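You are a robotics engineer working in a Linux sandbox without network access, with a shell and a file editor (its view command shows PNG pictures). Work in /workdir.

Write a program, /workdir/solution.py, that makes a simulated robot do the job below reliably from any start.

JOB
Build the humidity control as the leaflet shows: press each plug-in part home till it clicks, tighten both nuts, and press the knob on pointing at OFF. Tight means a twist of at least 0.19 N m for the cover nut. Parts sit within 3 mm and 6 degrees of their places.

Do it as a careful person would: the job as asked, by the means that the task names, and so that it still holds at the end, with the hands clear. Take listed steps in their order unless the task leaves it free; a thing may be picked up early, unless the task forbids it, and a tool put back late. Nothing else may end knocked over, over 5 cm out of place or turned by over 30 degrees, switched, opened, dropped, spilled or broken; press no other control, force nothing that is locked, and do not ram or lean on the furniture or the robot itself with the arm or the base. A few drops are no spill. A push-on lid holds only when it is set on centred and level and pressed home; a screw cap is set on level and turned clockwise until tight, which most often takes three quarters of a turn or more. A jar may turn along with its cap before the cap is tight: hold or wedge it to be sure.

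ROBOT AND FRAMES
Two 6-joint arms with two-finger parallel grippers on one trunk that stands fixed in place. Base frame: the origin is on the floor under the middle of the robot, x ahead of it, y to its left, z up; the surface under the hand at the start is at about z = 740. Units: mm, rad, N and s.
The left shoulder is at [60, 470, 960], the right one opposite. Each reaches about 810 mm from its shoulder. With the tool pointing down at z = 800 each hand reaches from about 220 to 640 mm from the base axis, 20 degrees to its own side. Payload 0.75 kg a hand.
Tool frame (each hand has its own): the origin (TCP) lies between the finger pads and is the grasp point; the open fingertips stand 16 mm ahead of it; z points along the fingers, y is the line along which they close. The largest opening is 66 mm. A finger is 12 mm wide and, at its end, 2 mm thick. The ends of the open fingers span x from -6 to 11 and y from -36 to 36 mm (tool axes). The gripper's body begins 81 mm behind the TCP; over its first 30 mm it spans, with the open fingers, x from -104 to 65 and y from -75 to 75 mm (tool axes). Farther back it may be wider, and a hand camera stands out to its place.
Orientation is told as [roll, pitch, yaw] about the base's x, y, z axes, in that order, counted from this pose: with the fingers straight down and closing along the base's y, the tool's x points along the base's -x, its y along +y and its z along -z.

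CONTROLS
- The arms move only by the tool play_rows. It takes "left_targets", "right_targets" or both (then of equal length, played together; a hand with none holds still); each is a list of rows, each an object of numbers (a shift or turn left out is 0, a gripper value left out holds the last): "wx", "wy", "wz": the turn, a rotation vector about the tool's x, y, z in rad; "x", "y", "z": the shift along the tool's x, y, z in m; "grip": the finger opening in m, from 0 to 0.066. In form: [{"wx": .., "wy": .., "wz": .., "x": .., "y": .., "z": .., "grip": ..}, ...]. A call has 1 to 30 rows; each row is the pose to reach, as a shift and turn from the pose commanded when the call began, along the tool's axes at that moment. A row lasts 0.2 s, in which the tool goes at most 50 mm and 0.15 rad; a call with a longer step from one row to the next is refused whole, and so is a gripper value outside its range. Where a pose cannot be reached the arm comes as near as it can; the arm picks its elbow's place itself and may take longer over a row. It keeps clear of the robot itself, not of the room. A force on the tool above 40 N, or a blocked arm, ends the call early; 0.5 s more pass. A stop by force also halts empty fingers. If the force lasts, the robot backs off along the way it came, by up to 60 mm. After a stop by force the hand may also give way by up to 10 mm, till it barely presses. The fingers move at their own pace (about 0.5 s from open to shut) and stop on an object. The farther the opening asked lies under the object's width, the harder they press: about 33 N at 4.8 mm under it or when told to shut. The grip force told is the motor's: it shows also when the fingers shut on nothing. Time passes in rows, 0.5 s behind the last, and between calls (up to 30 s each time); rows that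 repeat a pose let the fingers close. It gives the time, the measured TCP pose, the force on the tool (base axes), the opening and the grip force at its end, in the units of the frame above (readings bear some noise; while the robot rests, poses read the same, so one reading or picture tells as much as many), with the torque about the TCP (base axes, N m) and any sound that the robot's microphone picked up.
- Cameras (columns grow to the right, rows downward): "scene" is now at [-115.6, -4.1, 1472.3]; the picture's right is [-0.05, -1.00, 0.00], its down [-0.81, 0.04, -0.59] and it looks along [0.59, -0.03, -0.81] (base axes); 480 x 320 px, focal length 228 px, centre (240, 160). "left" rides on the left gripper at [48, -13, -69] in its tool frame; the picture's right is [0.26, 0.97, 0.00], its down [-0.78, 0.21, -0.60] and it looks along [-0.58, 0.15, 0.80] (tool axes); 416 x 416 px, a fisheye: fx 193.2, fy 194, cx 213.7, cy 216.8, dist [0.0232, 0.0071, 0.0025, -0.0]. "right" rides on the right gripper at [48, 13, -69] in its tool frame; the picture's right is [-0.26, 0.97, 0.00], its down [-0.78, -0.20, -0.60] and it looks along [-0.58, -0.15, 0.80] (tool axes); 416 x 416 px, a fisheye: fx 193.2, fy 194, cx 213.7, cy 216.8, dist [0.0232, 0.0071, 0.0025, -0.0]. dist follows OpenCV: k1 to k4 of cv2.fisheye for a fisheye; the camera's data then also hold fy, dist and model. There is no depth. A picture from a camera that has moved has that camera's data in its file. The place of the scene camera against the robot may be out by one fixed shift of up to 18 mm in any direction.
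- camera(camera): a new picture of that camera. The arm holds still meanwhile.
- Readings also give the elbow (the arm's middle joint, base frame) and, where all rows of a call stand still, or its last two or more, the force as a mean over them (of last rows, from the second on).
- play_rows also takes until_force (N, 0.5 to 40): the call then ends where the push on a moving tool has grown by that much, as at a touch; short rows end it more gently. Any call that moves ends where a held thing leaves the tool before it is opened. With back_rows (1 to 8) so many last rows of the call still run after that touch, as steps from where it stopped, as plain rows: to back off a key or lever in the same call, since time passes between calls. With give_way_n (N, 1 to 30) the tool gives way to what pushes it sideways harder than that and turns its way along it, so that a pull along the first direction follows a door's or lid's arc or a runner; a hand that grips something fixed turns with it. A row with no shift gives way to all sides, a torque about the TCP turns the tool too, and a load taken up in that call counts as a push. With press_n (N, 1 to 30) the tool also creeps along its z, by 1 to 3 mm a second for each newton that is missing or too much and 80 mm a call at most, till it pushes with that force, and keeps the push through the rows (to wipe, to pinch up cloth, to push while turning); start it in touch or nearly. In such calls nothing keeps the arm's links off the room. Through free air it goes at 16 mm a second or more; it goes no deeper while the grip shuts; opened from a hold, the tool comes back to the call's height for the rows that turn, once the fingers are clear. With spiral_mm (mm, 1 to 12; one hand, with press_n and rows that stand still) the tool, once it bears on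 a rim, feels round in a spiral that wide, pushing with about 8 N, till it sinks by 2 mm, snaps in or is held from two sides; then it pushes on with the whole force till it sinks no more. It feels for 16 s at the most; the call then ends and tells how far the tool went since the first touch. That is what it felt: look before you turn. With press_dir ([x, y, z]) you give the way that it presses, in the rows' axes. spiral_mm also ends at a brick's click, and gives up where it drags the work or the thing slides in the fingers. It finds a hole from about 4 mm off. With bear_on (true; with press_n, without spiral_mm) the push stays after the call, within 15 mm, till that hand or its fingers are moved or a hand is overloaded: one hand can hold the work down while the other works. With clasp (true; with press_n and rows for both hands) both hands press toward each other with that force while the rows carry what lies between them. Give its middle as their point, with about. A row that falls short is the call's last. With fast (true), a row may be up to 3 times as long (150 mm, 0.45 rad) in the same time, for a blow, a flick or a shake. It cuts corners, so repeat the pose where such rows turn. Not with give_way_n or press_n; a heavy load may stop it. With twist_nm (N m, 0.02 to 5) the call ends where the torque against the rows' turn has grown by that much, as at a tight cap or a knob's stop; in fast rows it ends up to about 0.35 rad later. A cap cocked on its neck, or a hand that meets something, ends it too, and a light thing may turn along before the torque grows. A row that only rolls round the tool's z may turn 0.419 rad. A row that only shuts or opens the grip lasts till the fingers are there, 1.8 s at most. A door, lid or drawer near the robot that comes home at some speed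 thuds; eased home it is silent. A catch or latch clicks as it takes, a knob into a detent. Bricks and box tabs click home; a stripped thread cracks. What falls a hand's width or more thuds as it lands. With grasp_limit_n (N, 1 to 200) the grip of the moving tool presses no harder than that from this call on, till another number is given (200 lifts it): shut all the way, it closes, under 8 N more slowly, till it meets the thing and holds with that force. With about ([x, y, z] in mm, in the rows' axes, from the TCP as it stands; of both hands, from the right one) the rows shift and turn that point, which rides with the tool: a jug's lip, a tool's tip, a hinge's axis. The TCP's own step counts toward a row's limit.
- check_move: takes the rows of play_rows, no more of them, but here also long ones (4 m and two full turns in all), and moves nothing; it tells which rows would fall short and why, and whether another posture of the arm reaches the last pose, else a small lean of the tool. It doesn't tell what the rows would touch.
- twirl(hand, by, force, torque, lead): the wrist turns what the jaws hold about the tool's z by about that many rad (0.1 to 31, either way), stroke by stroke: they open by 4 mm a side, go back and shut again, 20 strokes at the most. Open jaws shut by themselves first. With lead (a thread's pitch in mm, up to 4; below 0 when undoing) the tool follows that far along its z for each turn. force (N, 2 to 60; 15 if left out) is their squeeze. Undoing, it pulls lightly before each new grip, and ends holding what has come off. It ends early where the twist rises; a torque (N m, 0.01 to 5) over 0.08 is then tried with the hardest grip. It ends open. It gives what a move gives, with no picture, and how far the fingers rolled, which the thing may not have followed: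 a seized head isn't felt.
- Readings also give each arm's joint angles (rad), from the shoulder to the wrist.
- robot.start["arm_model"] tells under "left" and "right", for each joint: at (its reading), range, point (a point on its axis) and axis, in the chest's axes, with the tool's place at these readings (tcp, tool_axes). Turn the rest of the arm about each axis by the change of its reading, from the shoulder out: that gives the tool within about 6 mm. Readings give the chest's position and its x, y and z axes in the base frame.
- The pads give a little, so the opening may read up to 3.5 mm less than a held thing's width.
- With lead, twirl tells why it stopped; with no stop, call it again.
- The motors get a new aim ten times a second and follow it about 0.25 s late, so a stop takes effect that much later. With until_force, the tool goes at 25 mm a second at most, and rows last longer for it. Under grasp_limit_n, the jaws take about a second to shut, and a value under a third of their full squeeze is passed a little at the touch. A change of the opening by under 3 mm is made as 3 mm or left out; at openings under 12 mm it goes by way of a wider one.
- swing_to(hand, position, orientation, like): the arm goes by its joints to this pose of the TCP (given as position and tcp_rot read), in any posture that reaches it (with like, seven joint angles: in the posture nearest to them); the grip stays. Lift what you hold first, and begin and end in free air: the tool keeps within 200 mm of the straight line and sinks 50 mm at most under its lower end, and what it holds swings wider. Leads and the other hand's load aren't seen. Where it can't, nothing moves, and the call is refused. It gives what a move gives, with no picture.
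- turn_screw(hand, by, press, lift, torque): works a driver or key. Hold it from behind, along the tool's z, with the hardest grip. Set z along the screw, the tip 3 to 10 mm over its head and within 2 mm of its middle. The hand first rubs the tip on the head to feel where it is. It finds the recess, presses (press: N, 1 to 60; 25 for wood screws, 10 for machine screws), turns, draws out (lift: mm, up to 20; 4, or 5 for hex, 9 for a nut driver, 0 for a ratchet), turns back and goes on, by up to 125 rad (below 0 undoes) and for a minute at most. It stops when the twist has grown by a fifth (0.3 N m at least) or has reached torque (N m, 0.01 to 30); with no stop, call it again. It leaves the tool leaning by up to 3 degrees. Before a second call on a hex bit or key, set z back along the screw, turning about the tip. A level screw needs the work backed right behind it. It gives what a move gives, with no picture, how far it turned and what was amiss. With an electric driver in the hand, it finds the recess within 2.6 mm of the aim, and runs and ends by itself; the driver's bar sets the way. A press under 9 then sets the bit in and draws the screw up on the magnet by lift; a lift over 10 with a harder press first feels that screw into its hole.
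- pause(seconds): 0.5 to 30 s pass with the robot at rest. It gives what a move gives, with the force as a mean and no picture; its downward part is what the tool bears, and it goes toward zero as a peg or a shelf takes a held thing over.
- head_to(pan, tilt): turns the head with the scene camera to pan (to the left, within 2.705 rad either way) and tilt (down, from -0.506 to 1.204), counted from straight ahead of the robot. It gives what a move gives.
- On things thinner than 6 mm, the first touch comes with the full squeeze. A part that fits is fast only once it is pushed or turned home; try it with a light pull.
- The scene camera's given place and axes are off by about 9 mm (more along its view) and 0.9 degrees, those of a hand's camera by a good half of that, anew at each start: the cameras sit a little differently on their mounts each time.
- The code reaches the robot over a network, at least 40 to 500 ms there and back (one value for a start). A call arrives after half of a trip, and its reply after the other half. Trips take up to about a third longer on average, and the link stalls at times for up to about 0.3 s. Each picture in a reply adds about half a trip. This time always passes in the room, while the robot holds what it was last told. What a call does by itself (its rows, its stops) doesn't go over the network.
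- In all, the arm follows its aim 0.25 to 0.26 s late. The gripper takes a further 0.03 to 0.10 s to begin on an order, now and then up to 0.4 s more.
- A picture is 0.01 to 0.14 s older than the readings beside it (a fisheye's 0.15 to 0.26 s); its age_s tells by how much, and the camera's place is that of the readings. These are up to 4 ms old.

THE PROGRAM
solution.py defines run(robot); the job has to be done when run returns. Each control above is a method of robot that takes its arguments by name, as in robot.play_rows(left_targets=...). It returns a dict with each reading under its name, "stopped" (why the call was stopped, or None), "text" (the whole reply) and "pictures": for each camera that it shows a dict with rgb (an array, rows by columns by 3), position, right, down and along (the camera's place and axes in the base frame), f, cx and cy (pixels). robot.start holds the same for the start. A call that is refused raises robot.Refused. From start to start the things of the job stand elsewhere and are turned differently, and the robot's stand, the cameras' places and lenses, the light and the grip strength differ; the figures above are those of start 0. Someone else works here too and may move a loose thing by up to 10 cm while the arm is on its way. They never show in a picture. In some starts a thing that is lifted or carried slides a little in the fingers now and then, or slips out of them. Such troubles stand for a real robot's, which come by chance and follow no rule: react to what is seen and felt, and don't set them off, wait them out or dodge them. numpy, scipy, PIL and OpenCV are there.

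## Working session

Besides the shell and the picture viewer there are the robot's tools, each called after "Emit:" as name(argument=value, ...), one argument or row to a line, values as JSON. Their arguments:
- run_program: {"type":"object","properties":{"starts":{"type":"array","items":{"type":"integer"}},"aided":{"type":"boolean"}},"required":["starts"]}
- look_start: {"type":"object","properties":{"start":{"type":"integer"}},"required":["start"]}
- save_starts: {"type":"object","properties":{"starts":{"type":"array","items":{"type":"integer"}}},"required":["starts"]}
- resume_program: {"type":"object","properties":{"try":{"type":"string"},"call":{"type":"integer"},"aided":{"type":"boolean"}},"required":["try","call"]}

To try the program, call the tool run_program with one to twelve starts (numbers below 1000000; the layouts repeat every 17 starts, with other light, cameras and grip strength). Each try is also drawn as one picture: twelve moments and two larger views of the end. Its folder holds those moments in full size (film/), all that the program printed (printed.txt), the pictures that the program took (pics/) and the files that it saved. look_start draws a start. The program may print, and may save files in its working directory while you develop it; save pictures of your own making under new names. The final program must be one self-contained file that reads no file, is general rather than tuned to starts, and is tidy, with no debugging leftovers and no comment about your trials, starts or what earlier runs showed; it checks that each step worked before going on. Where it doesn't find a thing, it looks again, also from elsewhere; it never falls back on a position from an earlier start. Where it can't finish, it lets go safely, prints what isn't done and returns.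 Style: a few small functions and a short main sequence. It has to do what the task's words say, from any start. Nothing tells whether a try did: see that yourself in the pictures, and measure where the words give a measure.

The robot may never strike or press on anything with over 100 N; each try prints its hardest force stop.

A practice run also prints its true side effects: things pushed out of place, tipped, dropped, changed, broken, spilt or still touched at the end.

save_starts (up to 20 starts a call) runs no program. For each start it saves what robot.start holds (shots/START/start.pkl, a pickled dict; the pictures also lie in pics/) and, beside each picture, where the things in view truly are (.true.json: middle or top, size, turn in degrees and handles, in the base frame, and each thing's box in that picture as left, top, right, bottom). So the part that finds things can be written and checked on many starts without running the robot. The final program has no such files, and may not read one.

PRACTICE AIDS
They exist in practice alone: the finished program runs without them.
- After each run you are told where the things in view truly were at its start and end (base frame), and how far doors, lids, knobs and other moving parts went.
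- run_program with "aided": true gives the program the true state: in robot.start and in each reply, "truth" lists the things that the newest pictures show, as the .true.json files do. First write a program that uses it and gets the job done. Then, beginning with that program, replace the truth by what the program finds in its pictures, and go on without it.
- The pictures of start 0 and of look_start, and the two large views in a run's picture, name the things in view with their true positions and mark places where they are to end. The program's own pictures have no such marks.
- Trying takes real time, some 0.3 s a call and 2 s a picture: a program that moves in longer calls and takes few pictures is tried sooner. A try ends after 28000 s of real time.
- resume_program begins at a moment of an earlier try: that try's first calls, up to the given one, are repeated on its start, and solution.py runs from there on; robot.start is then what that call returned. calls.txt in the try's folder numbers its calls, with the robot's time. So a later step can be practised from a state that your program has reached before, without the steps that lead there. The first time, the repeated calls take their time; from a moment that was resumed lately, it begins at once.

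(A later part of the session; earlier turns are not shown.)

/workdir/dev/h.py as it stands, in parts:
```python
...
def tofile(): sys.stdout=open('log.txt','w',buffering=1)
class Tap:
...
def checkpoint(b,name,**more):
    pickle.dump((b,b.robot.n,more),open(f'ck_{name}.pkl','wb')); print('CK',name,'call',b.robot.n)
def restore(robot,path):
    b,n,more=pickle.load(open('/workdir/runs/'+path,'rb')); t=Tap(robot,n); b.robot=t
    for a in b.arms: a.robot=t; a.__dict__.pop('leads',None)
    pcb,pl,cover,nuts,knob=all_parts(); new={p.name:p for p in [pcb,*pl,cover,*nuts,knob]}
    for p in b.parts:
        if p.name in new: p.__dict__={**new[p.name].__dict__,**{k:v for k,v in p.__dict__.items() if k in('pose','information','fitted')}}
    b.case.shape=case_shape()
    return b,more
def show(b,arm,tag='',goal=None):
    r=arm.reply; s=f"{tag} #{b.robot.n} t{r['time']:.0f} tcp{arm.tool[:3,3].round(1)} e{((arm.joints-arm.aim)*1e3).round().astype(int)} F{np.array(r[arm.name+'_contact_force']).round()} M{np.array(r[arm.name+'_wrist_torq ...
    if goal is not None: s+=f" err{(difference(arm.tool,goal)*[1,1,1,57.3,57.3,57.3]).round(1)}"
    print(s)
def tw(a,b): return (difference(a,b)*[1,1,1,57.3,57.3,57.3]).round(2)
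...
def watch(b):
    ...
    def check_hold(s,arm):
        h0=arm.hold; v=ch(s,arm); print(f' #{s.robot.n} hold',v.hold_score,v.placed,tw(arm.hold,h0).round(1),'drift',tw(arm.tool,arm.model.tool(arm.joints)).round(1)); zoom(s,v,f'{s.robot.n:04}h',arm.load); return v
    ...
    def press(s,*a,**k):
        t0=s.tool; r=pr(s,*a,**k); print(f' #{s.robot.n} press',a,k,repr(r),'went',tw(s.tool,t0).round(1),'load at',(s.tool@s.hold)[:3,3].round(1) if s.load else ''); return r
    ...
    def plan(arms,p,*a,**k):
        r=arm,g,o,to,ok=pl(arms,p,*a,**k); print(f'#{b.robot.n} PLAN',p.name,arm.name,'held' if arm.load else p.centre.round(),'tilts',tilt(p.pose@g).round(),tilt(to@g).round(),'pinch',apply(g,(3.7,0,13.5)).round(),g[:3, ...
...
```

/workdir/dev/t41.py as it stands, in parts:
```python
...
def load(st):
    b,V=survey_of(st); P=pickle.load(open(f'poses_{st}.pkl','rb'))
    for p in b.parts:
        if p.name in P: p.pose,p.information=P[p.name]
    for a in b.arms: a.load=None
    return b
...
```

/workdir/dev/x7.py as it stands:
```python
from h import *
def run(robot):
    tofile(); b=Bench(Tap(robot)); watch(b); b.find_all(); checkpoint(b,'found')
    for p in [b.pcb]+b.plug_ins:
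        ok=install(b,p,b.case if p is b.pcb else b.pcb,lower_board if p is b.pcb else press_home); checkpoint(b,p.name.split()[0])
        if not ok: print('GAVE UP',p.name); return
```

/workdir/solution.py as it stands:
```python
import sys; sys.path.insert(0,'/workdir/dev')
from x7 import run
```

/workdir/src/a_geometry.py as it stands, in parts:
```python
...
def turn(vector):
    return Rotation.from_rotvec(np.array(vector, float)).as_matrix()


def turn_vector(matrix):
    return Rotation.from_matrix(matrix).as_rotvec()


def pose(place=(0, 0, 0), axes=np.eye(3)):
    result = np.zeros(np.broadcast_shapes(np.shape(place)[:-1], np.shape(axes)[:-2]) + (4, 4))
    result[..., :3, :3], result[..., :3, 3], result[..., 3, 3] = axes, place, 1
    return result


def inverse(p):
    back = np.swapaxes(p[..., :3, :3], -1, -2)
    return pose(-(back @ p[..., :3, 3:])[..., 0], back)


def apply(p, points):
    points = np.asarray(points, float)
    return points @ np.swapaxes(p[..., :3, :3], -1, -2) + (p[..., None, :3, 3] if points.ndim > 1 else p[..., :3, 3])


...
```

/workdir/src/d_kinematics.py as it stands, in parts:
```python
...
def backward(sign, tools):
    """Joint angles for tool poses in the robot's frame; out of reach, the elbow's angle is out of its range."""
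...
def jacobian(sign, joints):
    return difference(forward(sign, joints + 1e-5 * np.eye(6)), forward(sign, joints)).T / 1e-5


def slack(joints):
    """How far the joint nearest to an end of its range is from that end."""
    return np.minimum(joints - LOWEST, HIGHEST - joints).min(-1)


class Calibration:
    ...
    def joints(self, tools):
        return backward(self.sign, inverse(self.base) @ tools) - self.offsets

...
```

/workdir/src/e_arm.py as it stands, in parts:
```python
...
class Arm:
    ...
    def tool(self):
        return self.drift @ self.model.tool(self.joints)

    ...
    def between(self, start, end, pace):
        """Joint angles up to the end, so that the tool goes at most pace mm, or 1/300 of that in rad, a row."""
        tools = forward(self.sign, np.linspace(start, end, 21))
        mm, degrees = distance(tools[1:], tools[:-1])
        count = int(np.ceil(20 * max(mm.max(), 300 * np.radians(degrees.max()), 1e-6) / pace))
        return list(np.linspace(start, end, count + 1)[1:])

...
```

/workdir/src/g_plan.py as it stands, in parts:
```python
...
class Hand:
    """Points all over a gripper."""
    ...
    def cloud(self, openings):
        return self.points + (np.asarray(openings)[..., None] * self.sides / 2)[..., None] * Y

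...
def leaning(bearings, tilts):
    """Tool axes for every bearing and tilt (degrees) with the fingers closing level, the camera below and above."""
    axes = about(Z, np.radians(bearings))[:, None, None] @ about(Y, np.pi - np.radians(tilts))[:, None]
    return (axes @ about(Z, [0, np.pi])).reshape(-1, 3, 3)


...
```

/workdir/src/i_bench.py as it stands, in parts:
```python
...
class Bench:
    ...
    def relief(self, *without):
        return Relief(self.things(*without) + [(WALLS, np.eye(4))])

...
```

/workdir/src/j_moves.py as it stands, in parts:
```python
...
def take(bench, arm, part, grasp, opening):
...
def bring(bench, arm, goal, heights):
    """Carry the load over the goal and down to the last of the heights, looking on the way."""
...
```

```bash
cd /workdir/runs/019_start13; ls | head -30; ls pics | tail -5; cat /workdir/src/h_search.py
```

```text
calls.txt
ck_circuit.pkl
ck_found.pkl
ck_purple.pkl
ck_red.pkl
ck_sensor.pkl
film
film.png
log.txt
my_0053c.png
my_0061h.png
my_0065h.png
my_0067h.png
my_0073h.png
my_0075h.png
my_0103c.png
my_0114h.png
my_0118h.png
my_0121h.png
my_0141c.png
my_0149h.png
my_0154h.png
my_0156h.png
my_0173c.png
my_0182h.png
my_0186h.png
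my_0190h.png
my_0203h.png
my_0207h.png
my_0222h.png
315_left.png
326_left.json
326_left.png
329_left.json
329_left.png


# ---------------------------------------------------------------- finding a part in pictures

STRONG_COLOURS = (RED, PURPLE, GREEN, ORANGE, BLUE, YELLOW, BRASS)


class Novelty:
    """Where a view shows a colour that the known things do not explain."""

    def __init__(self, view, things):
        self.view, self.maps = view, {}
        rows, columns = view.rgb.shape[:2]
        pixels = np.mgrid[0.5:columns:2, 0.5:rows:2].T.reshape(-1, 2)
        depth, colour, _, owner = view.cast(things, pixels)
        depth = np.where(view.shows(pixels) & (owner < len(things)), np.minimum(depth, 2000), 0)
        places = view.camera[:3, 3] + view.rays(pixels) * depth[:, None]
        known = (depth > 0) & (owner >= 0) & (np.abs(places[:, 0]) < LEAFLET_FROM)
        self.depth = self._enlarged(depth)
        wood = self._enlarged(known & np.all(colour == WOOD, 1)) > 0
        self.gain = np.median(view.smooth[wood], 0) / WOOD
        codes, index = np.unique(np.int32(view.smooth / 3) @ (1, 100, 10000), return_inverse=True)
        self.palette, self.index = 3 * (codes[:, None] // (1, 100, 10000) % 100) + 1.5, index.reshape(rows, columns)
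        self.expected = np.full((rows, columns), 9, np.float32)
        areas = [(tone, known & np.all(colour == tone, 1)) for tone in np.unique(colour[known], axis=0)]
        for tone, area in areas + [(tone, ~known) for tone in (WHITE, GREY, SLATE, TABLE_GREY)]:
            area = cv2.dilate(self._enlarged(area), np.ones((3, 3))) > 0
            self.expected[area] = np.minimum(self.expected[area], self.mismatch(tone, 1)[self.index[area]])
        rival = np.min([self.mismatch(tone) for tone in STRONG_COLOURS + (WHITE, GREY)], 0) + 3.5
        self.expected = np.minimum(self.expected, rival[self.index])

    def mismatch(self, colour, sheen=3):
        """How far each tone of the view is from a colour in any light, shade or sheen, in steps that can just be told."""
        shade = 0.3 * 1.075 ** np.arange(33 if tuple(colour) in (BRASS, STEEL) else 22)[:, None]
        warm = np.array([1.1, 1, 0.86]) ** np.clip((0.85 - shade) * 3, 0, 1.5)
        tones = [colour * shade, colour * shade * warm] + [colour * shade[9:20] + 15 * k for k in range(1, sheen + 1)]
        tones, seen = (np.float32(np.log(a + 40)) for a in (np.minimum(np.vstack(tones) * self.gain, 255), self.palette))
        tones, seen = (a - 0.7 * a.mean(1, keepdims=True) for a in (tones, seen))
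        squares = (np.sum(tones ** 2, 1)[:, None] - 2 * tones @ seen.T).min(0) + np.sum(seen ** 2, 1)
        return np.sqrt(np.maximum(squares, 0)) / 0.025

    def _enlarged(self, values):
        return np.float32(values).reshape(len(self.view.rgb) // 2, -1).repeat(2, 0).repeat(2, 1)

    def claim(self, part):
        """Leave out what a part that has been found covers."""
        outline = cv2.convexHull(np.int32(self.view.project(apply(part.pose, part.shape.corners))))
        cv2.fillConvexPoly(self.depth, outline, 0)

    def evidence(self, colour, pixels, distances):
        """For (1) and against (-1) there being something of that colour at these pixels; 0 where it is hidden."""
        if colour not in self.maps:
            lead = self.expected - self.mismatch(colour)[self.index]
            self.maps[colour] = np.int8(np.clip(lead * 50, -100, 100))
        column, row = np.moveaxis(np.clip(np.int32(pixels + 0.5), 0, np.array(self.depth.shape[::-1]) - 1), -1, 0)
        seen = self.depth[row, column] > distances - 5
        return self.maps[colour][row, column] * seen / 100, seen

    def at(self, colour, points):
        return self.evidence(colour, self.view.project(points), np.linalg.norm(points - self.view.camera[:3, 3], axis=-1))

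    def covered(self, part, poses):
        """The evidence summed over the part's outline (mm2) in each of some neighbouring poses."""
        middle = apply(poses, part.middle).mean(0)
        sight = middle - self.view.camera[:3, 3]
        pixel = self.view.project(middle)
        lens = np.c_[(self.view.project(middle + np.eye(3)) - pixel), unit(sight)]
        origins, axes = np.float32((poses[:, :3, 3] - middle) @ lens), np.float32(poses[:, :3, :3].transpose(0, 2, 1) @ lens)
        total = 0
        for colour, points, areas in part.facets:
            placed = points @ axes + origins[:, None]
            if not part.small:
                placed[..., :2] = self.view.project(apply(poses, points)) - pixel
            evidence, _ = self.evidence(colour, placed[..., :2] + pixel, placed[..., 2] + np.linalg.norm(sight))
            total = total + np.sum(evidence * np.maximum(-axes[:, :, 2] @ areas.T, 0), 1)
        return total


def likely_places(part, novelties, ground, count):
    """Where the most of the part's colour shows from all sides."""
    x, y = np.mgrid[-236:216:4, -500:501:4]
    points = np.stack([x, y, 0 * x], -1).astype(float)
    points[..., 2] = ground.heights[ground.cells(points)] + 0.6 * part.size.min()
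    found = np.array([[n.at(tuple(colour), points) for colour in part.shape.colours[:2]] for n in novelties])
    evidence, seen = np.maximum(found[:, 0], np.minimum(found[:, -1], 0)).sum(0)
    heat = cv2.GaussianBlur(evidence / (seen + 0.7), (0, 0), np.median(part.size) / 20)
    for _ in range(count):
        best = points.reshape(-1, 3)[heat.argmax()]
        if heat.max() > 0.05:
            yield best
        heat[np.linalg.norm(points[..., :2] - best[:2], axis=-1) < part.size.max() * 0.7] = -1


def lying(part, axes, places, ground):
    """Poses with these axes and middles, lowered to the ground, and how far (mm) each would still topple."""
    arms = np.float32(part.skin[::1 + len(part.skin) // 200] - part.middle) @ np.float32(axes.transpose(0, 2, 1))
    gaps = arms[..., 2] - ground.trimmed[ground.cells(arms + places[:, None])]
    middles = np.c_[places[:, :2], -gaps.min(1)]
    gaps -= gaps.min(1, keepdims=True)
    sides = np.float32(about(Z, np.arange(8) * np.pi / 4)[:, 0])
    loose = np.max([np.where(arms @ side > -1, gaps, 99).min(1) for side in sides], 0)
    return pose(middles - axes @ part.middle, axes), loose


def likely_poses(part, novelties, ground, place, flat):
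    """The best few distinct poses near a place by their outline, bred from many that lie flat, or that lean."""
    random, size = np.random.default_rng(0), np.median(part.size)
    axes = np.tile((about(Z, np.radians(np.arange(0, 360, 10)))[:, None] @ part.rests).reshape(-1, 3, 3), (10, 1, 1))
    axes = axes if flat else Rotation.random(2000, random_state=0).as_matrix()
    places = place + random.normal(0, size / 6, (len(axes), 3))
    for scale in (1, 0.8, 0.6, 0.4, 0):
        poses, loose = lying(part, axes, places, ground)
        scores = outline_scores(part, novelties, poses) - 0.03 * loose
        best = distinct(part, poses[np.argsort(-scores)], 12 if scale else 4)
        brood = np.repeat(best, 50, 0)
        changes = random.normal(0, scale, (len(brood), 6)) * (np.arange(len(brood)) % 50 > 0)[:, None]
        axes = turn(0.2 * changes[:, 3:] * (Z if flat else 1)) @ brood[:, :3, :3]
        places = apply(brood, part.middle) + changes[:, :3] * size / 12
    return list(best)


def outline_scores(part, novelties, poses):
    area = np.sum([np.linalg.norm(areas, axis=1).sum() for _, _, areas in part.facets]) / 4
    return np.mean([novelty.covered(part, poses) for novelty in novelties], 0) / area


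def distinct(part, poses, count):
    """The first few of the poses that are turned well apart."""
    chosen = []
    while len(poses) and len(chosen) < count:
        chosen.append(poses[0])
        traces = np.einsum("nij,kij->nk", poses[:, :3, :3], (poses[0] @ part.twins)[:, :3, :3]).max(1)
        poses = poses[(poses[:, :3, 2] @ poses[0, :3, 2] if part.round else (traces - 1) / 2) < np.cos(0.45)]
    return np.array(chosen)


def pointing(at, views):
    """The knob's pose turned to where its white pointer shows."""
    poses = at @ pose(axes=about(Z, np.radians(np.arange(360))))
    line = apply(poses, [(x, y, KNOB_HEIGHT) for x in (-0.8, 0, 0.8) for y in range(6, 14)])
    facing = [view for view in views if at[:3, 2] @ unit(view.camera[:3, 3] - at[:3, 3]) > 0.3]
    brightness = sum(np.sqrt(view.colours(view.project(line)).sum(2)).mean(1) for view in facing)
    return poses[np.argmax(brightness)]


def sharpened(part, at, views, others, ground):
    """An edge fit from a rough pose; what lies about flat on level ground is taken to lie flat."""
    middle = apply(at, part.middle)
    prior = spread(2, 6) if part.small else spread(6, 3)
    fit = Fit(views, [(part.shape, at)], others, prior, 6 if part.small else 14, middle, 1.5 if part.small else 4)
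    if part.name == "knob":
        fit.pose = pointing(fit.pose, views)
    lean = np.cross(fit.pose[:3, :3] @ part.face(fit.pose[2, :3]), Z)
    [flat], [loose] = lying(part, turn([lean]) @ fit.pose[:3, :3], apply(fit.pose, part.middle)[None], ground)
    if loose < 0.5 and np.linalg.norm(lean) < 0.25:
        flat_prior = spread((1.5, 1.5, 0.3), (0.3, 0.3, 5))
        flat_fit = Fit(views, [(part.shape, flat)], others, flat_prior, 4, middle, 1.5 if part.small else 4)
        if flat_fit.score > fit.score - 0.05:
            fit, prior = flat_fit, flat_prior
    fit.information = fit.information + prior
    return fit


def detect(part, novelties, others, places=None):
    """Fits of the part to what is new in the views, the likeliest first."""
    ground, fits, least = Relief(others), [], -0.15
    for place in likely_places(part, novelties, ground, 3) if places is None else places:
        near = sorted((n for n in novelties if n.at(part.colour, place + 6 * Z)[1]),
                      key=lambda n: np.linalg.norm(n.view.camera[:3, 3] - place))[:5]
        for flat in (True, False)[:bool(near) + (bool(near) and part.small)]:
            for at in likely_poses(part, near, ground, place, flat):
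                if outline_scores(part, near, at[None])[0] > least:
                    fit = sharpened(part, at, [n.view for n in near], others, ground)
                    fit.outline = outline_scores(part, near, fit.pose[None])[0]
                    fit.merit, fit.views = fit.score + 0.5 * fit.outline + 0.05 * flat, [n.view for n in near]
                    fits, least = fits + [fit], max(least, fit.outline - 0.3)
    return sorted(fits, key=lambda fit: -fit.merit)
```

```bash
cd /workdir/dev; cat > x8.py <<'EOF'
from h import *
def record(b,D):
    old=N.Arm.play
    def play(s,*a,**k):
        try: old(s,*a,**k)
        finally:
            r=s.reply; D.append((s.name,s.aim.copy(),s.joints.copy(),np.array(r[s.name+'_contact_force']),np.array(r[s.name+'_wrist_torque']),r['stopped'],r.get(s.name+'_mean force')))
            pickle.dump(D,open('D.pkl','wb'))
    N.Arm.play=play
def run(robot):
    tofile(); b,_=restore(robot,'019_start13/ck_purple.pkl'); watch(b); D=[]; record(b,D)
    p=b.plug_ins[2]; goals=b.pcb.pose@p.seat@p.twins
    arm,g,o,place,final=N.plan(b.arms,p,b.relief(p),goals); take(b,arm,p,g,o)
    arm,g,o,place,final=N.plan(b.arms,p,b.relief(p),goals)
    bring(b,arm,place,(32,18,11)); arm.press(8,spiral_mm=5); checkpoint(b,'sunk',place=place)
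    b.check_hold(arm); print('part',tw(p.pose,place))
    a0=arm.aim.copy()
    for j in range(6):
        for d in (1,-1):
            arm.play([a0+d*np.eye(6)[j]*(0.012 if j<3 else 0.03)]*3); show(b,arm,f'j{j}')
EOF
sed -i 's/from x[0-9]* import/from x8 import/' ../solution.py; cat ../solution.py
```

```text
import sys; sys.path.insert(0,'/workdir/dev')
from x8 import run
```

Emit:
resume_program(
  try="019_start13",
  call=169,
)

```text
start 13: the program ran to its end; ended at 351 s after 38 calls; force stops 1, the hardest at 40 N; side effects: hs sensor is still touched; picture: runs/020_start13/film.png
truly, at the start (base frame, mm): circuit board middle [540.0, 295.0, 796.0], turned -90.0 degrees; control cover middle [547.0, -241.0, 783.0], turned 93.0 degrees; plug-in relay middle [296.0, 361.0, 756.0], turned -180.0 degrees; plug-in relay middle [325.0, 274.0, 763.0], turned 114.0 degrees; purple fuse middle [405.0, 180.0, 756.0], turned -110.0 degrees; red fuse middle [340.0, 121.0, 756.0], turned 169.0 degrees; humidity sensor middle [382.0, 61.0, 759.0], turned -163.0 degrees; green terminal plug middle [300.0, -150.0, 754.0], turned -65.0 degrees; orange terminal plug middle [324.0, -16.0, 758.0], turned -48.0 degrees; blue terminal plug middle [348.0, -242.0, 758.0], turned 19.0 degrees; grey terminal plug middle [312.0, -82.0, 758.0], turned 128.0 degrees; cover nut middle [413.0, -313.0, 758.0], turned 94.0 degrees; cover nut middle [327.0, -310.0, 758.0], turned 58.0 degrees; control knob middle [388.0, 12.0, 762.0], turned -21.0 degrees; control kit board middle [470.0, 40.0, 750.0], turned -90.0 degrees; control case middle [515.0, 40.0, 787.0], turned -90.0 degrees
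truly, at the end (base frame, mm): circuit board middle [515.0, 39.0, 800.0], turned -90.0 degrees; control cover middle [547.0, -241.0, 783.0], turned 93.0 degrees; plug-in relay middle [296.0, 361.0, 756.0], turned 180.0 degrees; plug-in relay middle [325.0, 274.0, 763.0], turned 114.0 degrees; purple fuse middle [512.0, 99.0, 781.0], turned 89.0 degrees; red fuse middle [513.0, 68.0, 780.0], turned 90.0 degrees; humidity sensor middle [511.0, -9.0, 787.0], turned 91.0 degrees; green terminal plug middle [299.0, -150.0, 754.0], turned -66.0 degrees; orange terminal plug middle [324.0, -16.0, 758.0], turned -48.0 degrees; blue terminal plug middle [348.0, -242.0, 758.0], turned 19.0 degrees; grey terminal plug middle [312.0, -82.0, 758.0], turned 128.0 degrees; cover nut middle [327.0, -310.0, 758.0], turned 58.0 degrees; control knob middle [388.0, 12.0, 762.0], turned -21.0 degrees; control case middle [515.0, 39.0, 787.0], turned -90.0 degrees; control kit board middle [470.0, 40.0, 750.0], turned -90.0 degrees; humidity control leaflet middle [799.0, 59.0, 873.0], turned -79.0 degrees
```

```bash
cd /workdir/runs/020_start13; cut -c1-220 log.txt | tail -22; cd /workdir/dev; cat > t42.py <<'EOF'
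from h import *
import sys
D=pickle.load(open(sys.argv[1],'rb')); A=[];T=[]
for name,aim,q,F,M,st,mf in D:
    if st: continue
    sg=1 if name=='right' else -1; J=jacobian(sg,q); tau=J[:3].T@F/1000+J[3:].T@M
    A.append(aim-q); T.append(tau)
A=np.array(A);T=np.array(T)
for j in range(6):
    c=np.polyfit(A[:,j],T[:,j],1); print(j,c,np.std(T[:,j]-np.polyval(c,A[:,j])))
print(np.c_[A*1e3,T])
EOF
python t42.py ../runs/020_start13/D.pkl
```

```text
 #186 hold [np.float64(0.75), np.float64(0.76)] True [-0.1  0.2  0.  -0.2  0.7  0.2] drift [ 0.4 -0.3  0.5 -0.  -0.1 -0. ]
 #188 settled in 2 [ 0.3 -1.1 -0.2 -0.1 -0.1 -0.2]
 #189 hold [np.float64(0.77), np.float64(0.76)] True [ 0.4 -0.1 -0.3  0.3  0.4  0.1] drift [ 0.2  0.2 -0.7 -0.  -0.   0.1]
 #192 settled in 3 [-0.5 -0.4  0.   0.1  0.1 -0.2]
 #192 settled in 0 [-0.5 -0.4  0.   0.1  0.1 -0.2]
   #193  {'the left went': [-1.3, 1.2, -4.7]} [-0.55, 1.66, 9.23]
 #194 press (8,) {'spiral_mm': 5} '' went [ -0.4   0.1 -10.2  -0.5  -2.6   2.2] load at [ 41.2 -48.2  16.9]
CK sunk call 194
 #195 hold [np.float64(0.8), np.float64(0.79)] True [-0.5  0.2  0.3 -0.  -0.4  0.2] drift [ 0.5  0.1 -0.5  0.  -0.   0. ]
part [ 1.61 -0.03  1.28 -0.07 -2.89  1.93]
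j0 #196 t338 tcp[ 33.1 -48.7  50.5] e[-12  20   6   4   3  -5] F[-1.  4.  1.] M[-0.04 -0.02 -0.09] op24.8
j0 #197 t340 tcp[ 33.3 -48.6  50.4] e[11 20  6  7  1 -4] F[-1. -1.  2.] M[ 0.15 -0.01  0.09] op24.8
j1 #198 t341 tcp[ 33.5 -48.8  50.4] e[0 9 5 3 1 1] F[-2.  3.  2.] M[-0.09  0.05 -0.08] op24.8
j1 #199 t342 tcp[ 33.4 -48.9  50.7] e[ 0 32  6  4  1 -5] F[ 5. -8. -4.] M[0.1  0.08 0.1 ] op24.8
j2 #200 t343 tcp[ 33.3 -48.8  50.4] e[ 0 20 -6  4  1 -5] F[ 2. -4.  1.] M[-0.06 -0.05 -0.14] op24.8
j2 #201 t344 tcp[ 33.3 -48.8  50.6] e[ 0 19 18  6  1 -4] F[-2.  3. -0.] M[ 0.13 -0.02  0.05] op24.8
j3 #202 t346 tcp[ 33.5 -48.7  50.3] e[ -2  19   3 -12  -1  -7] F[ 5. -7.  2.] M[ 0.13 -0.09 -0.07] op24.8
j3 #203 t347 tcp[ 35.4 -49.5  54.5] e[  0  18   4  16   3 -10] F[-0.  2.  0.] M[-0.09  0.07 -0.08] op24.8
j4 #204 t348 tcp[ 33.9 -46.7  54.1] e[ 2 19  3 -6 -8  4] F[ 2. -1.  1.] M[-0.14 -0.11 -0.18] op24.8
j4 #205 t349 tcp[ 35.4 -49.6  51.4] e[ -5  18   4   9  19 -19] F[-5.  4.  5.] M[0.35 0.19 0.05] op24.8
j5 #206 t350 tcp[ 34.9 -48.8  50.5] e[ -4  19   6   8  -8 -18] F[ 1. -2. -1.] M[-0.03  0.08 -0.14] op24.8
j5 #207 t351 tcp[ 34.4 -49.2  51.4] e[-2 18  7  0 -5 11] F[ 2. -3. -1.] M[-0.09  0.07 -0.08] op24.8
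0 [-57.56   0.  ] 0.5622166197982466
1 [-56.97  -1.11] 0.8294382293446348
2 [-114.45   -0.87] 0.6707382634171475
3 [-10.    -0.12] 0.23032805085593103
4 [-31.38   0.06] 0.6241474034449255
5 [-2.59 -0.01] 0.05482269395699561
[[ -1.01 -33.66 -16.31   1.43   0.97  -3.47   0.52   1.5    0.73   0.22  -0.32  -0.02]
 [ -0.46  -2.28  -2.49  -5.1   -4.47   9.28  -0.14  -0.65  -0.52   0.01   0.05  -0.06]
 [ -1.74  -0.74  -4.06  -6.48  -0.17   8.46   0.09  -1.07  -0.85   0.05   0.2   -0.05]
 [ -2.25  -3.16 -14.49 -17.89   1.36  22.15   0.5   -0.65   0.27  -0.09   0.22  -0.04]
 [  0.94  -4.06 -15.85  -7.65   4.11   2.78  -0.33  -0.45   1.08  -0.19   0.02  -0.06]
 [  0.01  -2.93 -15.88  -3.88   6.83  -0.21   0.07  -0.77   0.93  -0.16   0.13  -0.04]
 [ -1.49  -3.57 -15.78  -2.34   2.94   2.92   0.22  -0.28   1.11  -0.1    0.06   0.04]
 [ -3.33  -4.13 -13.88  15.2   -1.43 -12.54   0.33  -0.37   0.99  -0.08   0.31   0.05]
 [ -2.91  -4.55 -13.78   9.43   2.12 -11.28  -0.38  -0.54   0.6   -0.1    0.09  -0.03]
 [ -2.77 -32.01   1.18   2.04  -1.4   -5.4   -0.19   1.52  -0.43   0.07  -0.23   0.01]
 [ -2.59 -30.51  -2.56 -16.26   2.9   17.8   -0.6    1.21  -0.82   0.16  -0.36   0.05]
 [ -0.12 -30.07 -18.2   -2.88   9.13   2.02  -0.41   1.77   1.19  -0.22  -0.01   0.02]
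 [  1.94 -11.15   6.51 -15.15  -8.18  12.16  -0.03  -0.97  -0.9   -0.24  -0.26   0.02]
 [  2.62  -5.62  -5.21  -8.52  -0.26  -0.92   0.08  -0.78  -0.34  -0.08   0.14   0.03]
 [  4.77  -5.31  -0.71 -17.19  -1.76  12.9   -0.47  -1.28  -0.81  -0.28   0.09   0.02]
 [  3.6   -7.47  -1.43  -5.13   4.37   1.94   0.56  -1.7   -1.09  -0.23  -0.32   0.02]
 [  3.64  -7.5  -15.61 -13.45   4.82  10.37  -1.14   0.02   1.69   0.29   1.45   0.01]
 [  3.15  -9.25 -15.66  -0.67   2.81  -7.67   0.01  -0.35   0.1    0.08   0.3    0.04]
 [  2.4  -10.22 -11.12  -5.81  -0.55   3.59  -1.18   0.68   2.07   0.37   1.49  -0.03]
 [ 11.62 -20.05  -5.9   -4.39  -3.14   4.58  -1.44  -0.28   0.52  -0.08   0.76  -0.03]
 [-11.41 -19.75  -5.98  -6.59  -1.29   4.49   0.64  -0.82  -0.39  -0.12   0.07  -0.06]
 [  0.23  -8.77  -5.41  -2.53  -1.41  -0.65  -0.4   -0.55   0.37   0.08   0.55   0.02]
 [  0.29 -31.87  -5.59  -4.25  -0.89   4.68   1.29   0.83  -1.11  -0.07  -1.49  -0.02]
 [  0.2  -20.08   5.97  -4.4   -1.11   4.62   0.84  -1.24  -1.42  -0.4   -0.83  -0.04]
 [  0.38 -19.48 -17.78  -6.17  -1.25   3.74  -0.39   0.9    1.2    0.24   0.72  -0.07]
 [  2.43 -19.2   -2.61  11.75   0.67   6.6    0.65  -2.49  -2.8   -0.97  -1.25  -0.14]
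 [  0.46 -18.21  -4.35 -16.44  -2.52  10.43  -0.67   0.23   0.41   0.1    0.25   0.02]
 [ -1.98 -18.94  -3.15   6.25   7.99  -3.64  -0.12  -1.09  -0.99  -0.41  -0.41   0.  ]
 [  5.04 -18.17  -4.02  -9.02 -19.43  18.63   0.42  -1.85   0.17  -0.1    1.05  -0.24]
 [  4.37 -18.73  -6.24  -7.65   8.05  17.55   0.15   0.19  -0.24  -0.05  -0.44  -0.07]
 [  2.07 -18.39  -7.13  -0.38   4.94 -11.41   0.53  -0.04  -0.59  -0.04  -0.66   0.02]]
```

```bash
cd /workdir/dev; cat > x9.py <<'EOF'
from h import *
from x8 import record
def run(robot):
    tofile(); b,more=restore(robot,'020_start13/ck_sunk.pkl'); place=more['place']; watch(b); D=[]; record(b,D)
    arm=b.arms[0]; p=arm.load; a0=arm.aim.copy(); q0=arm.joints.copy(); t0=arm.tool
    K=np.array([80,80,80,30,30,10.])
    r=(arm.tool@arm.hold)[:3,3]-arm.tool[:3,3]
    J=jacobian(arm.sign,q0); tau1=J[:3].T@(-Z)/1000+J[3:].T@np.cross(r/1000,-Z); print(tau1)
    for F in (4,8,12,16,20,24,28,32):
        aim=a0+F*tau1/K
        arm.play(arm.between(arm.aim,aim,10)+[aim]*2); show(b,arm,f'F{F}',t0)
        J=jacobian(arm.sign,arm.joints); rr=arm.reply; tau=J[:3].T@np.array(rr['left_mean force'])/1000+J[3:].T@np.array(rr['left_wrist_torque'])
        print('   mean',rr['left_mean force'],'tau',tau,'K',-tau/(arm.aim-arm.joints-(a0-q0)))
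        if rr.get('heard'): break
    checkpoint(b,'pressed',place=place)
EOF
sed -i 's/from x[0-9]* import/from x9 import/' ../solution.py
```

```text
(no output)
```

Emit:
resume_program(
  try="020_start13",
  call=194,
)

```text
start 13: the program ran to its end; ended at 342 s after 3 calls; force stops 0; side effects: hs sensor is still touched; picture: runs/021_start13/film.png
truly, at the start (base frame, mm): circuit board middle [540.0, 295.0, 796.0], turned -90.0 degrees; control cover middle [547.0, -241.0, 783.0], turned 93.0 degrees; plug-in relay middle [296.0, 361.0, 756.0], turned -180.0 degrees; plug-in relay middle [325.0, 274.0, 763.0], turned 114.0 degrees; purple fuse middle [405.0, 180.0, 756.0], turned -110.0 degrees; red fuse middle [340.0, 121.0, 756.0], turned 169.0 degrees; humidity sensor middle [382.0, 61.0, 759.0], turned -163.0 degrees; green terminal plug middle [300.0, -150.0, 754.0], turned -65.0 degrees; orange terminal plug middle [324.0, -16.0, 758.0], turned -48.0 degrees; blue terminal plug middle [348.0, -242.0, 758.0], turned 19.0 degrees; grey terminal plug middle [312.0, -82.0, 758.0], turned 128.0 degrees; cover nut middle [413.0, -313.0, 758.0], turned 94.0 degrees; cover nut middle [327.0, -310.0, 758.0], turned 58.0 degrees; control knob middle [388.0, 12.0, 762.0], turned -21.0 degrees; control kit board middle [470.0, 40.0, 750.0], turned -90.0 degrees; control case middle [515.0, 40.0, 787.0], turned -90.0 degrees
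truly, at the end (base frame, mm): circuit board middle [514.0, 40.0, 800.0], turned -90.0 degrees; control cover middle [547.0, -241.0, 783.0], turned 93.0 degrees; plug-in relay middle [296.0, 361.0, 756.0], turned 180.0 degrees; plug-in relay middle [325.0, 274.0, 763.0], turned 111.0 degrees; purple fuse middle [511.0, 101.0, 781.0], turned 89.0 degrees; red fuse middle [512.0, 70.0, 780.0], turned 90.0 degrees; green terminal plug middle [299.0, -150.0, 754.0], turned -66.0 degrees; orange terminal plug middle [324.0, -16.0, 758.0], turned -48.0 degrees; blue terminal plug middle [348.0, -242.0, 758.0], turned 19.0 degrees; grey terminal plug middle [312.0, -82.0, 758.0], turned 128.0 degrees; cover nut middle [327.0, -310.0, 758.0], turned 58.0 degrees; control knob middle [388.0, 12.0, 762.0], turned -21.0 degrees; control case middle [515.0, 40.0, 787.0], turned -90.0 degrees; control kit board middle [470.0, 40.0, 750.0], turned -90.0 degrees; humidity control leaflet middle [799.0, 59.0, 873.0], turned -79.0 degrees
```

```bash
cd /workdir/runs/021_start13; cut -c1-220 log.txt | tail -32; tail -5 printed.txt
```

```text
[ 0.    0.63  0.34  0.13 -0.02 -0.  ]
F4 #195 t338 tcp[ 33.  -48.6  49.5] e[  0 -12  -6 -22  -1   1] F[ 1. -3. 13.] M[ 0.12 -0.08  0.03] op24.8 err[ 0.2 -0.1 -0.8 -0.1 -0.1 -0.2]
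   mean [1.19, -2.55, 12.27] tau [ 0.54 -8.12 -4.86 -1.73 -0.18 -0.07] K [-844.42  256.41  362.95   78.2    50.59  -14.13]
F8 #196 t340 tcp[ 32.9 -48.5  48.6] e[  0 -41 -23 -40   2   3] F[ 2. -2. 23.] M[ 0.06 -0.23  0.05] op24.8 err[ 0.1 -0.1 -1.7 -0.1 -0.1 -0.2]
   mean [2.3, -3.11, 22.36] tau [  0.25 -14.77  -8.7   -3.14  -0.1   -0.01] K [-930.52  240.06  284.41   76.77  113.18   -1.09]
   #197  {'heard': 'snap'} [5.39, -6.75, 35.64]
F12 #197 t342 tcp[ 33.  -48.8  47.7] e[  0 -72 -39 -59   0   3] F[ 4. -7. 36.] M[ 0.1  -0.2   0.32] op24.8 err[ 0.1 -0.4 -2.6 -0.1 -0.1 -0.4]
   mean [5.39, -6.75, 35.64] tau [  0.14 -23.87 -14.44  -4.94  -0.33   0.13] K [-170.46  258.25  310.13   83.66  106.56   18.42]
CK pressed call 197
```

```bash
cd /workdir/dev; grep -n -m3 -i "body" ../runs/019_start10/log.txt | cut -c1-400; grep -m2 "PLAN red" ../runs/019_start10/log.txt; cat > x10.py <<'EOF'
from h import *
def run(robot):
    tofile(); rng=np.random.default_rng(0); out=[]
    for name,sg in(('left',-1),('right',1)):
        r=robot.start; axes=Rotation.from_euler("xyz",r[name+"_tcp_rot"]).as_matrix()*(-1,1,-1); T0=pose(r[name+'_position'],axes)
        n=0
        while n<250:
            ax=leaning([rng.uniform(0,360)],[rng.uniform(20,80)])[rng.integers(2)]@turn(Z*rng.normal(0,.3))
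            T=pose((rng.uniform(235,400),-sg*rng.uniform(-200,520),rng.uniform(745,860)),ax)
            q=backward(sg,T)
            if slack(q)<0.02 or (T[:3,3]-200*T[:3,2])[0]>260: continue
            n+=1; S=inverse(T0)@T
            row=dict(zip(("x","y","z","wx","wy","wz"),np.r_[S[:3,3]/1000,turn_vector(S[:3,:3])].tolist()))
            try: rep=robot.check_move(**{name+'_targets':[row]})
            except robot.Refused as e: print('ref',e); continue
            out.append((sg,T,q,rep['text']))
            if n<4: print({k:v for k,v in rep.items() if k!='text'},rep['text'])
    pickle.dump(out,open('body.pkl','wb'))
EOF
sed -i 's/from x[0-9]* import/from x10 import/' ../solution.py
```

```text
29:   #102  {'left hand out of reach, approached as far as the arm can': "row 14 (row 14: the arm would meet the robot's body; short by 13.0 mm and 0.0 rad)"} None
30:   #103  {'left hand out of reach, approached as far as the arm can': "row 1 (row 1: the arm would meet the robot's body; short by 14.0 mm and 0.0 rad)"} None
32:   #105  {'left hand out of reach, approached as far as the arm can': "row 2 (row 2: the arm would meet the robot's body; short by 3.0 mm and 0.0 rad)"} None
#99 PLAN red fuse left [-175.  265.   -8.] tilts 40.0 50.0 pinch [-2. -0. 19.] [-0.  1.  0.] cam up -0.8 o 31 True
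#127 PLAN red fuse left [-175.  265.   -7.] tilts 40.0 50.0 pinch [-3. -0. 19.] [0. 1. 0.] cam up -0.8 o 31 True
```

Emit:
run_program(
  starts=[10],
)

```text
start 10: the program ran to its end; ended at 47 s after 500 calls; force stops 0; side effects: none; picture: runs/022_start10/film.png
truly, at the start (base frame, mm): circuit board middle [540.0, 245.0, 796.0], turned -90.0 degrees; control cover middle [529.0, -389.0, 783.0], turned 91.0 degrees; plug-in relay middle [430.0, 358.0, 763.0], turned 36.0 degrees; plug-in relay middle [413.0, 227.0, 763.0], turned 86.0 degrees; purple fuse middle [416.0, 58.0, 756.0], turned -54.0 degrees; red fuse middle [295.0, 255.0, 744.0], turned -45.0 degrees; humidity sensor middle [422.0, 105.0, 759.0], turned 57.0 degrees; green terminal plug middle [325.0, -207.0, 758.0], turned 57.0 degrees; orange terminal plug middle [335.0, -64.0, 758.0], turned -67.0 degrees; blue terminal plug middle [375.0, -270.0, 765.0], turned -90.0 degrees; grey terminal plug middle [375.0, -150.0, 765.0], turned -90.0 degrees; cover nut middle [415.0, -335.0, 758.0], turned -90.0 degrees; cover nut middle [300.0, -399.0, 747.0], turned -43.0 degrees; control knob middle [387.0, -3.0, 762.0], turned 75.0 degrees; control kit board middle [470.0, -10.0, 750.0], turned -90.0 degrees; control case middle [515.0, -10.0, 787.0], turned -90.0 degrees
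truly, at the end (base frame, mm): circuit board middle [540.0, 245.0, 796.0], turned -90.0 degrees; control cover middle [529.0, -389.0, 783.0], turned 91.0 degrees; plug-in relay middle [430.0, 358.0, 763.0], turned 36.0 degrees; plug-in relay middle [413.0, 227.0, 763.0], turned 86.0 degrees; purple fuse middle [416.0, 58.0, 756.0], turned -54.0 degrees; red fuse middle [295.0, 255.0, 744.0], turned -45.0 degrees; humidity sensor middle [422.0, 105.0, 759.0], turned 57.0 degrees; green terminal plug middle [325.0, -207.0, 758.0], turned 57.0 degrees; orange terminal plug middle [335.0, -64.0, 758.0], turned -67.0 degrees; blue terminal plug middle [375.0, -270.0, 765.0], turned -90.0 degrees; grey terminal plug middle [375.0, -150.0, 765.0], turned -90.0 degrees; cover nut middle [415.0, -335.0, 758.0], turned -90.0 degrees; cover nut middle [300.0, -399.0, 747.0], turned -43.0 degrees; control knob middle [387.0, -3.0, 762.0], turned 75.0 degrees; control kit board middle [470.0, -10.0, 750.0], turned -90.0 degrees; control case middle [515.0, -10.0, 787.0], turned -90.0 degrees
```

```bash
cd /workdir/runs/022_start10; cut -c1-700 log.txt | head -12; tail -5 printed.txt
```

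```text
{'stopped': None, 'left hand would fall short': "row 1 (row 1: the arm would meet the robot's body; short by 15.0 mm and 0.175 rad; no clear posture reaches the last pose from here; it does with the tool turned by [0.105, 0.07, 0.227] rad about the base axes)", 'pictures': {}} left hand would fall short: row 1 (row 1: the arm would meet the robot's body; short by 15.0 mm and 0.175 rad; no clear posture reaches the last pose from here; it does with the tool turned by [0.105, 0.07, 0.227] rad about the base axes)
{'stopped': None, 'every row is in reach': '', 'pictures': {}} every row is in reach
{'stopped': None, 'left hand would fall short': "row 1 (row 1: the arm would meet the robot's body; short by 37.0 mm and 0.192 rad; no clear posture reaches the last pose from here; it does with the tool turned by [-0.052, 0.384, -0.349] rad about the base axes)", 'pictures': {}} left hand would fall short: row 1 (row 1: the arm would meet the robot's body; short by 37.0 mm and 0.192 rad; no clear posture reaches the last pose from here; it does with the tool turned by [-0.052, 0.384, -0.349] rad about the base axes)
{'stopped': None, 'right hand would fall short': 'row 1 (row 1: joint 4 at its end (1 is at the shoulder); short by 56.0 mm and 0.803 rad; another posture of the arm reaches the last pose)', 'pictures': {}} right hand would fall short: row 1 (row 1: joint 4 at its end (1 is at the shoulder); short by 56.0 mm and 0.803 rad; another posture of the arm reaches the last pose)
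{'stopped': None, 'every row is in reach': '', 'pictures': {}} every row is in reach
{'stopped': None, 'right hand would fall short': 'row 1 (row 1: joint 6 at its end (1 is at the shoulder); short by 95.0 mm and 1.117 rad; another posture of the arm reaches the last pose)', 'pictures': {}} right hand would fall short: row 1 (row 1: joint 6 at its end (1 is at the shoulder); short by 95.0 mm and 1.117 rad; another posture of the arm reaches the last pose)
```

```bash
cd /workdir/dev; cat > t43.py <<'EOF'
from h import *
import collections,re
D=pickle.load(open('../runs/022_start10/body.pkl','rb'))
print(collections.Counter(re.sub(r'[-\d.]+','#',t)[:75] for *_,t in D).most_common(9))
img=np.full((3,700,560,3),255,np.uint8)
for sg,T,q,t in D:
    bad='body' in t
    if not bad and 'every' not in t: continue
    hard='no clear' in t
    c=(0,0,255) if bad and hard else (0,160,255) if bad else (0,160,0)
    w=T[:3,3]-200*T[:3,2]; y=-sg*w[1]
    cv2.circle(img[0],(int((w[0]+20)*2),int(620-y)),3,c,-1)
    cv2.circle(img[1],(int((w[0]+20)*2),int((1080-w[2])*2)),3,c,-1)
    cv2.circle(img[2],(int((q[2]-1.5)*300),int(350+q[1]*200)),3,c,-1)
for k in range(0,300,50):
    for i in(0,1): cv2.putText(img[i],str(k),(int((k+20)*2),690),0,.4,(0,0,0))
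for y in range(0,601,100): cv2.putText(img[0],str(y),(0,620-y),0,.4,(0,0,0))
for z in range(750,1080,50): cv2.putText(img[1],str(z),(0,(1080-z)*2),0,.4,(0,0,0))
cv2.imwrite('../v/a.png',np.hstack(img))
EOF
python t43.py
```

```text
[('every row is in reach', 254), ("right hand would fall short: row # (row #: the arm would meet the robot's b", 66), ("left hand would fall short: row # (row #: the arm would meet the robot's bo", 65), ('right hand would fall short: row # (row #: joint # at its end (# is at the ', 48), ('left hand would fall short: row # (row #: joint # at its end (# is at the s', 44), ("right hand would fall short: row # (row #: the arm can't take that pose fro", 10), ("left hand would fall short: row # (row #: the arm can't take that pose from", 8), ('left hand would fall short: row # (row #: the arm would meet the other arm;', 2), ('left hand would fall short: row # (row #: joint #, # at its end (# is at th', 1)]
```

View /workdir/v/a.png

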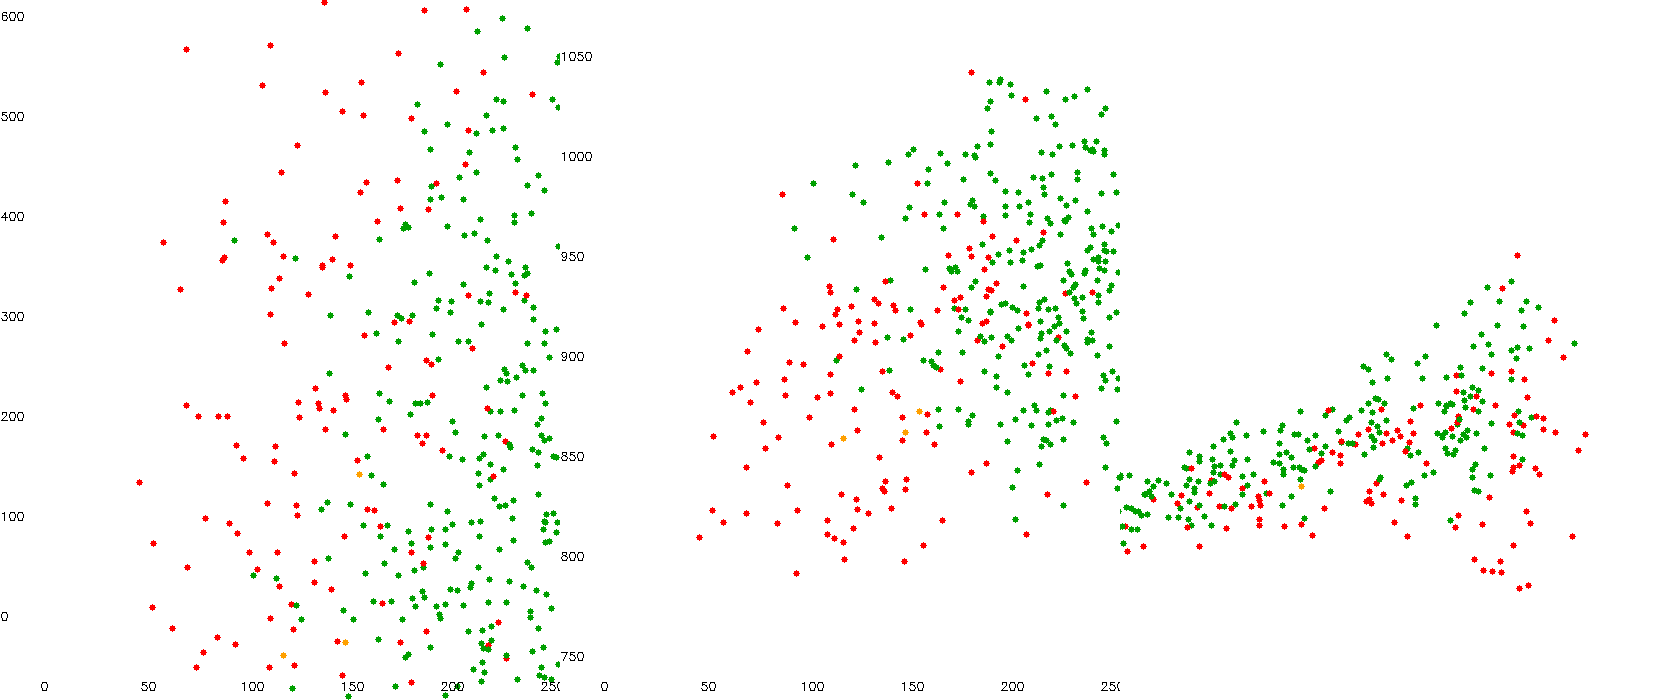

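```bash
cd /workdir/dev; cat > t44.py <<'EOF'
from h import *
D=pickle.load(open('../runs/022_start10/body.pkl','rb'))
P=[];B=[];TT=[]
for sg,T,q,t in D:
    bad='body' in t
    if not bad and 'every' not in t: continue
    if bad and 'no clear' not in t: continue
    h=Hand(np.array([48,13*sg,-69])); 
    pts=apply(T,h.cloud(66)[h.sides==0]); pts[:,1]*=-sg; P.append(pts[:3000]); B.append(bad); TT.append((T,sg))
n=min(map(len,P)); P=np.array([p[:n] for p in P]); B=np.array(B); print(P.shape,B.sum())
def boxd(x0,z0,y0=-9999,y1=9999):
    return np.max([P[...,0]-x0,P[...,2]-z0,y0-P[...,1],P[...,1]-y1],0).min(1)
res=[]
for x0 in range(90,200,5):
    for z0 in range(820,960,10):
        d=boxd(x0,z0); res.append((((d<0)!=B).sum(),x0,z0,((d<0)&~B).sum()))
print(sorted(res)[:5]); _,x0,z0,_=sorted(res)[0]; d1=boxd(x0,z0)
res=[]
for x1 in range(110,200,10):
    for z1 in range(880,1060,20):
        for w in(50,80,110,140):
            d=np.minimum(d1,boxd(x1,z1,470-w,470+w)); res.append((((d<0)!=B).sum(),x1,z1,w,((d<0)&~B).sum()))
print(sorted(res)[:5]); _,x1,z1,w,_=sorted(res)[0]; d=np.minimum(d1,boxd(x1,z1,470-w,470+w))
print('false free',np.sort(d[B&(d>0)]).round()); print('false hit',np.sort(d[~B&(d<0)]).round())
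for i in np.flatnonzero(B&(d>8)): T,sg=TT[i]; print(d[i].round(),T[:3,3].round()*[1,-sg,1],T[:3,2]*[1,-sg,1],P[i][P[i][:,0].argmin()].round(),backward(sg,T))
EOF
python t44.py
```

```text
(382, 1351, 3) 128
[(np.int64(21), 165, 820, np.int64(5)), (np.int64(22), 160, 820, np.int64(1)), (np.int64(25), 165, 830, np.int64(14)), (np.int64(25), 170, 820, np.int64(11)), (np.int64(27), 160, 830, np.int64(9))]
[(np.int64(17), 140, 920, 80, np.int64(6)), (np.int64(17), 140, 960, 50, np.int64(6)), (np.int64(17), 150, 900, 50, np.int64(7)), (np.int64(18), 130, 920, 50, np.int64(5)), (np.int64(18), 130, 980, 50, np.int64(6))]
false free [ 2.  3.  3.  3.  4.  5.  5.  6. 12. 20. 23.]
false hit [-18.  -3.  -2.  -2.  -1.  -0.]
12.0 [264. 405. 802.] [ 0.35  0.73 -0.59] [140. 251. 919.] [ 1.01  0.42  2.48 -0.89  1.09  2.89]
23.0 [247. 207. 815.] [ 0.44  0.24 -0.87] [105. 163. 991.] [ 1.26  0.3   2.2  -0.69  0.88 -0.34]
20.0 [239. 158. 804.] [ 0.24  0.51 -0.83] [138. 125. 885.] [ 1.26  0.59  1.74 -0.4   1.3   2.51]
```

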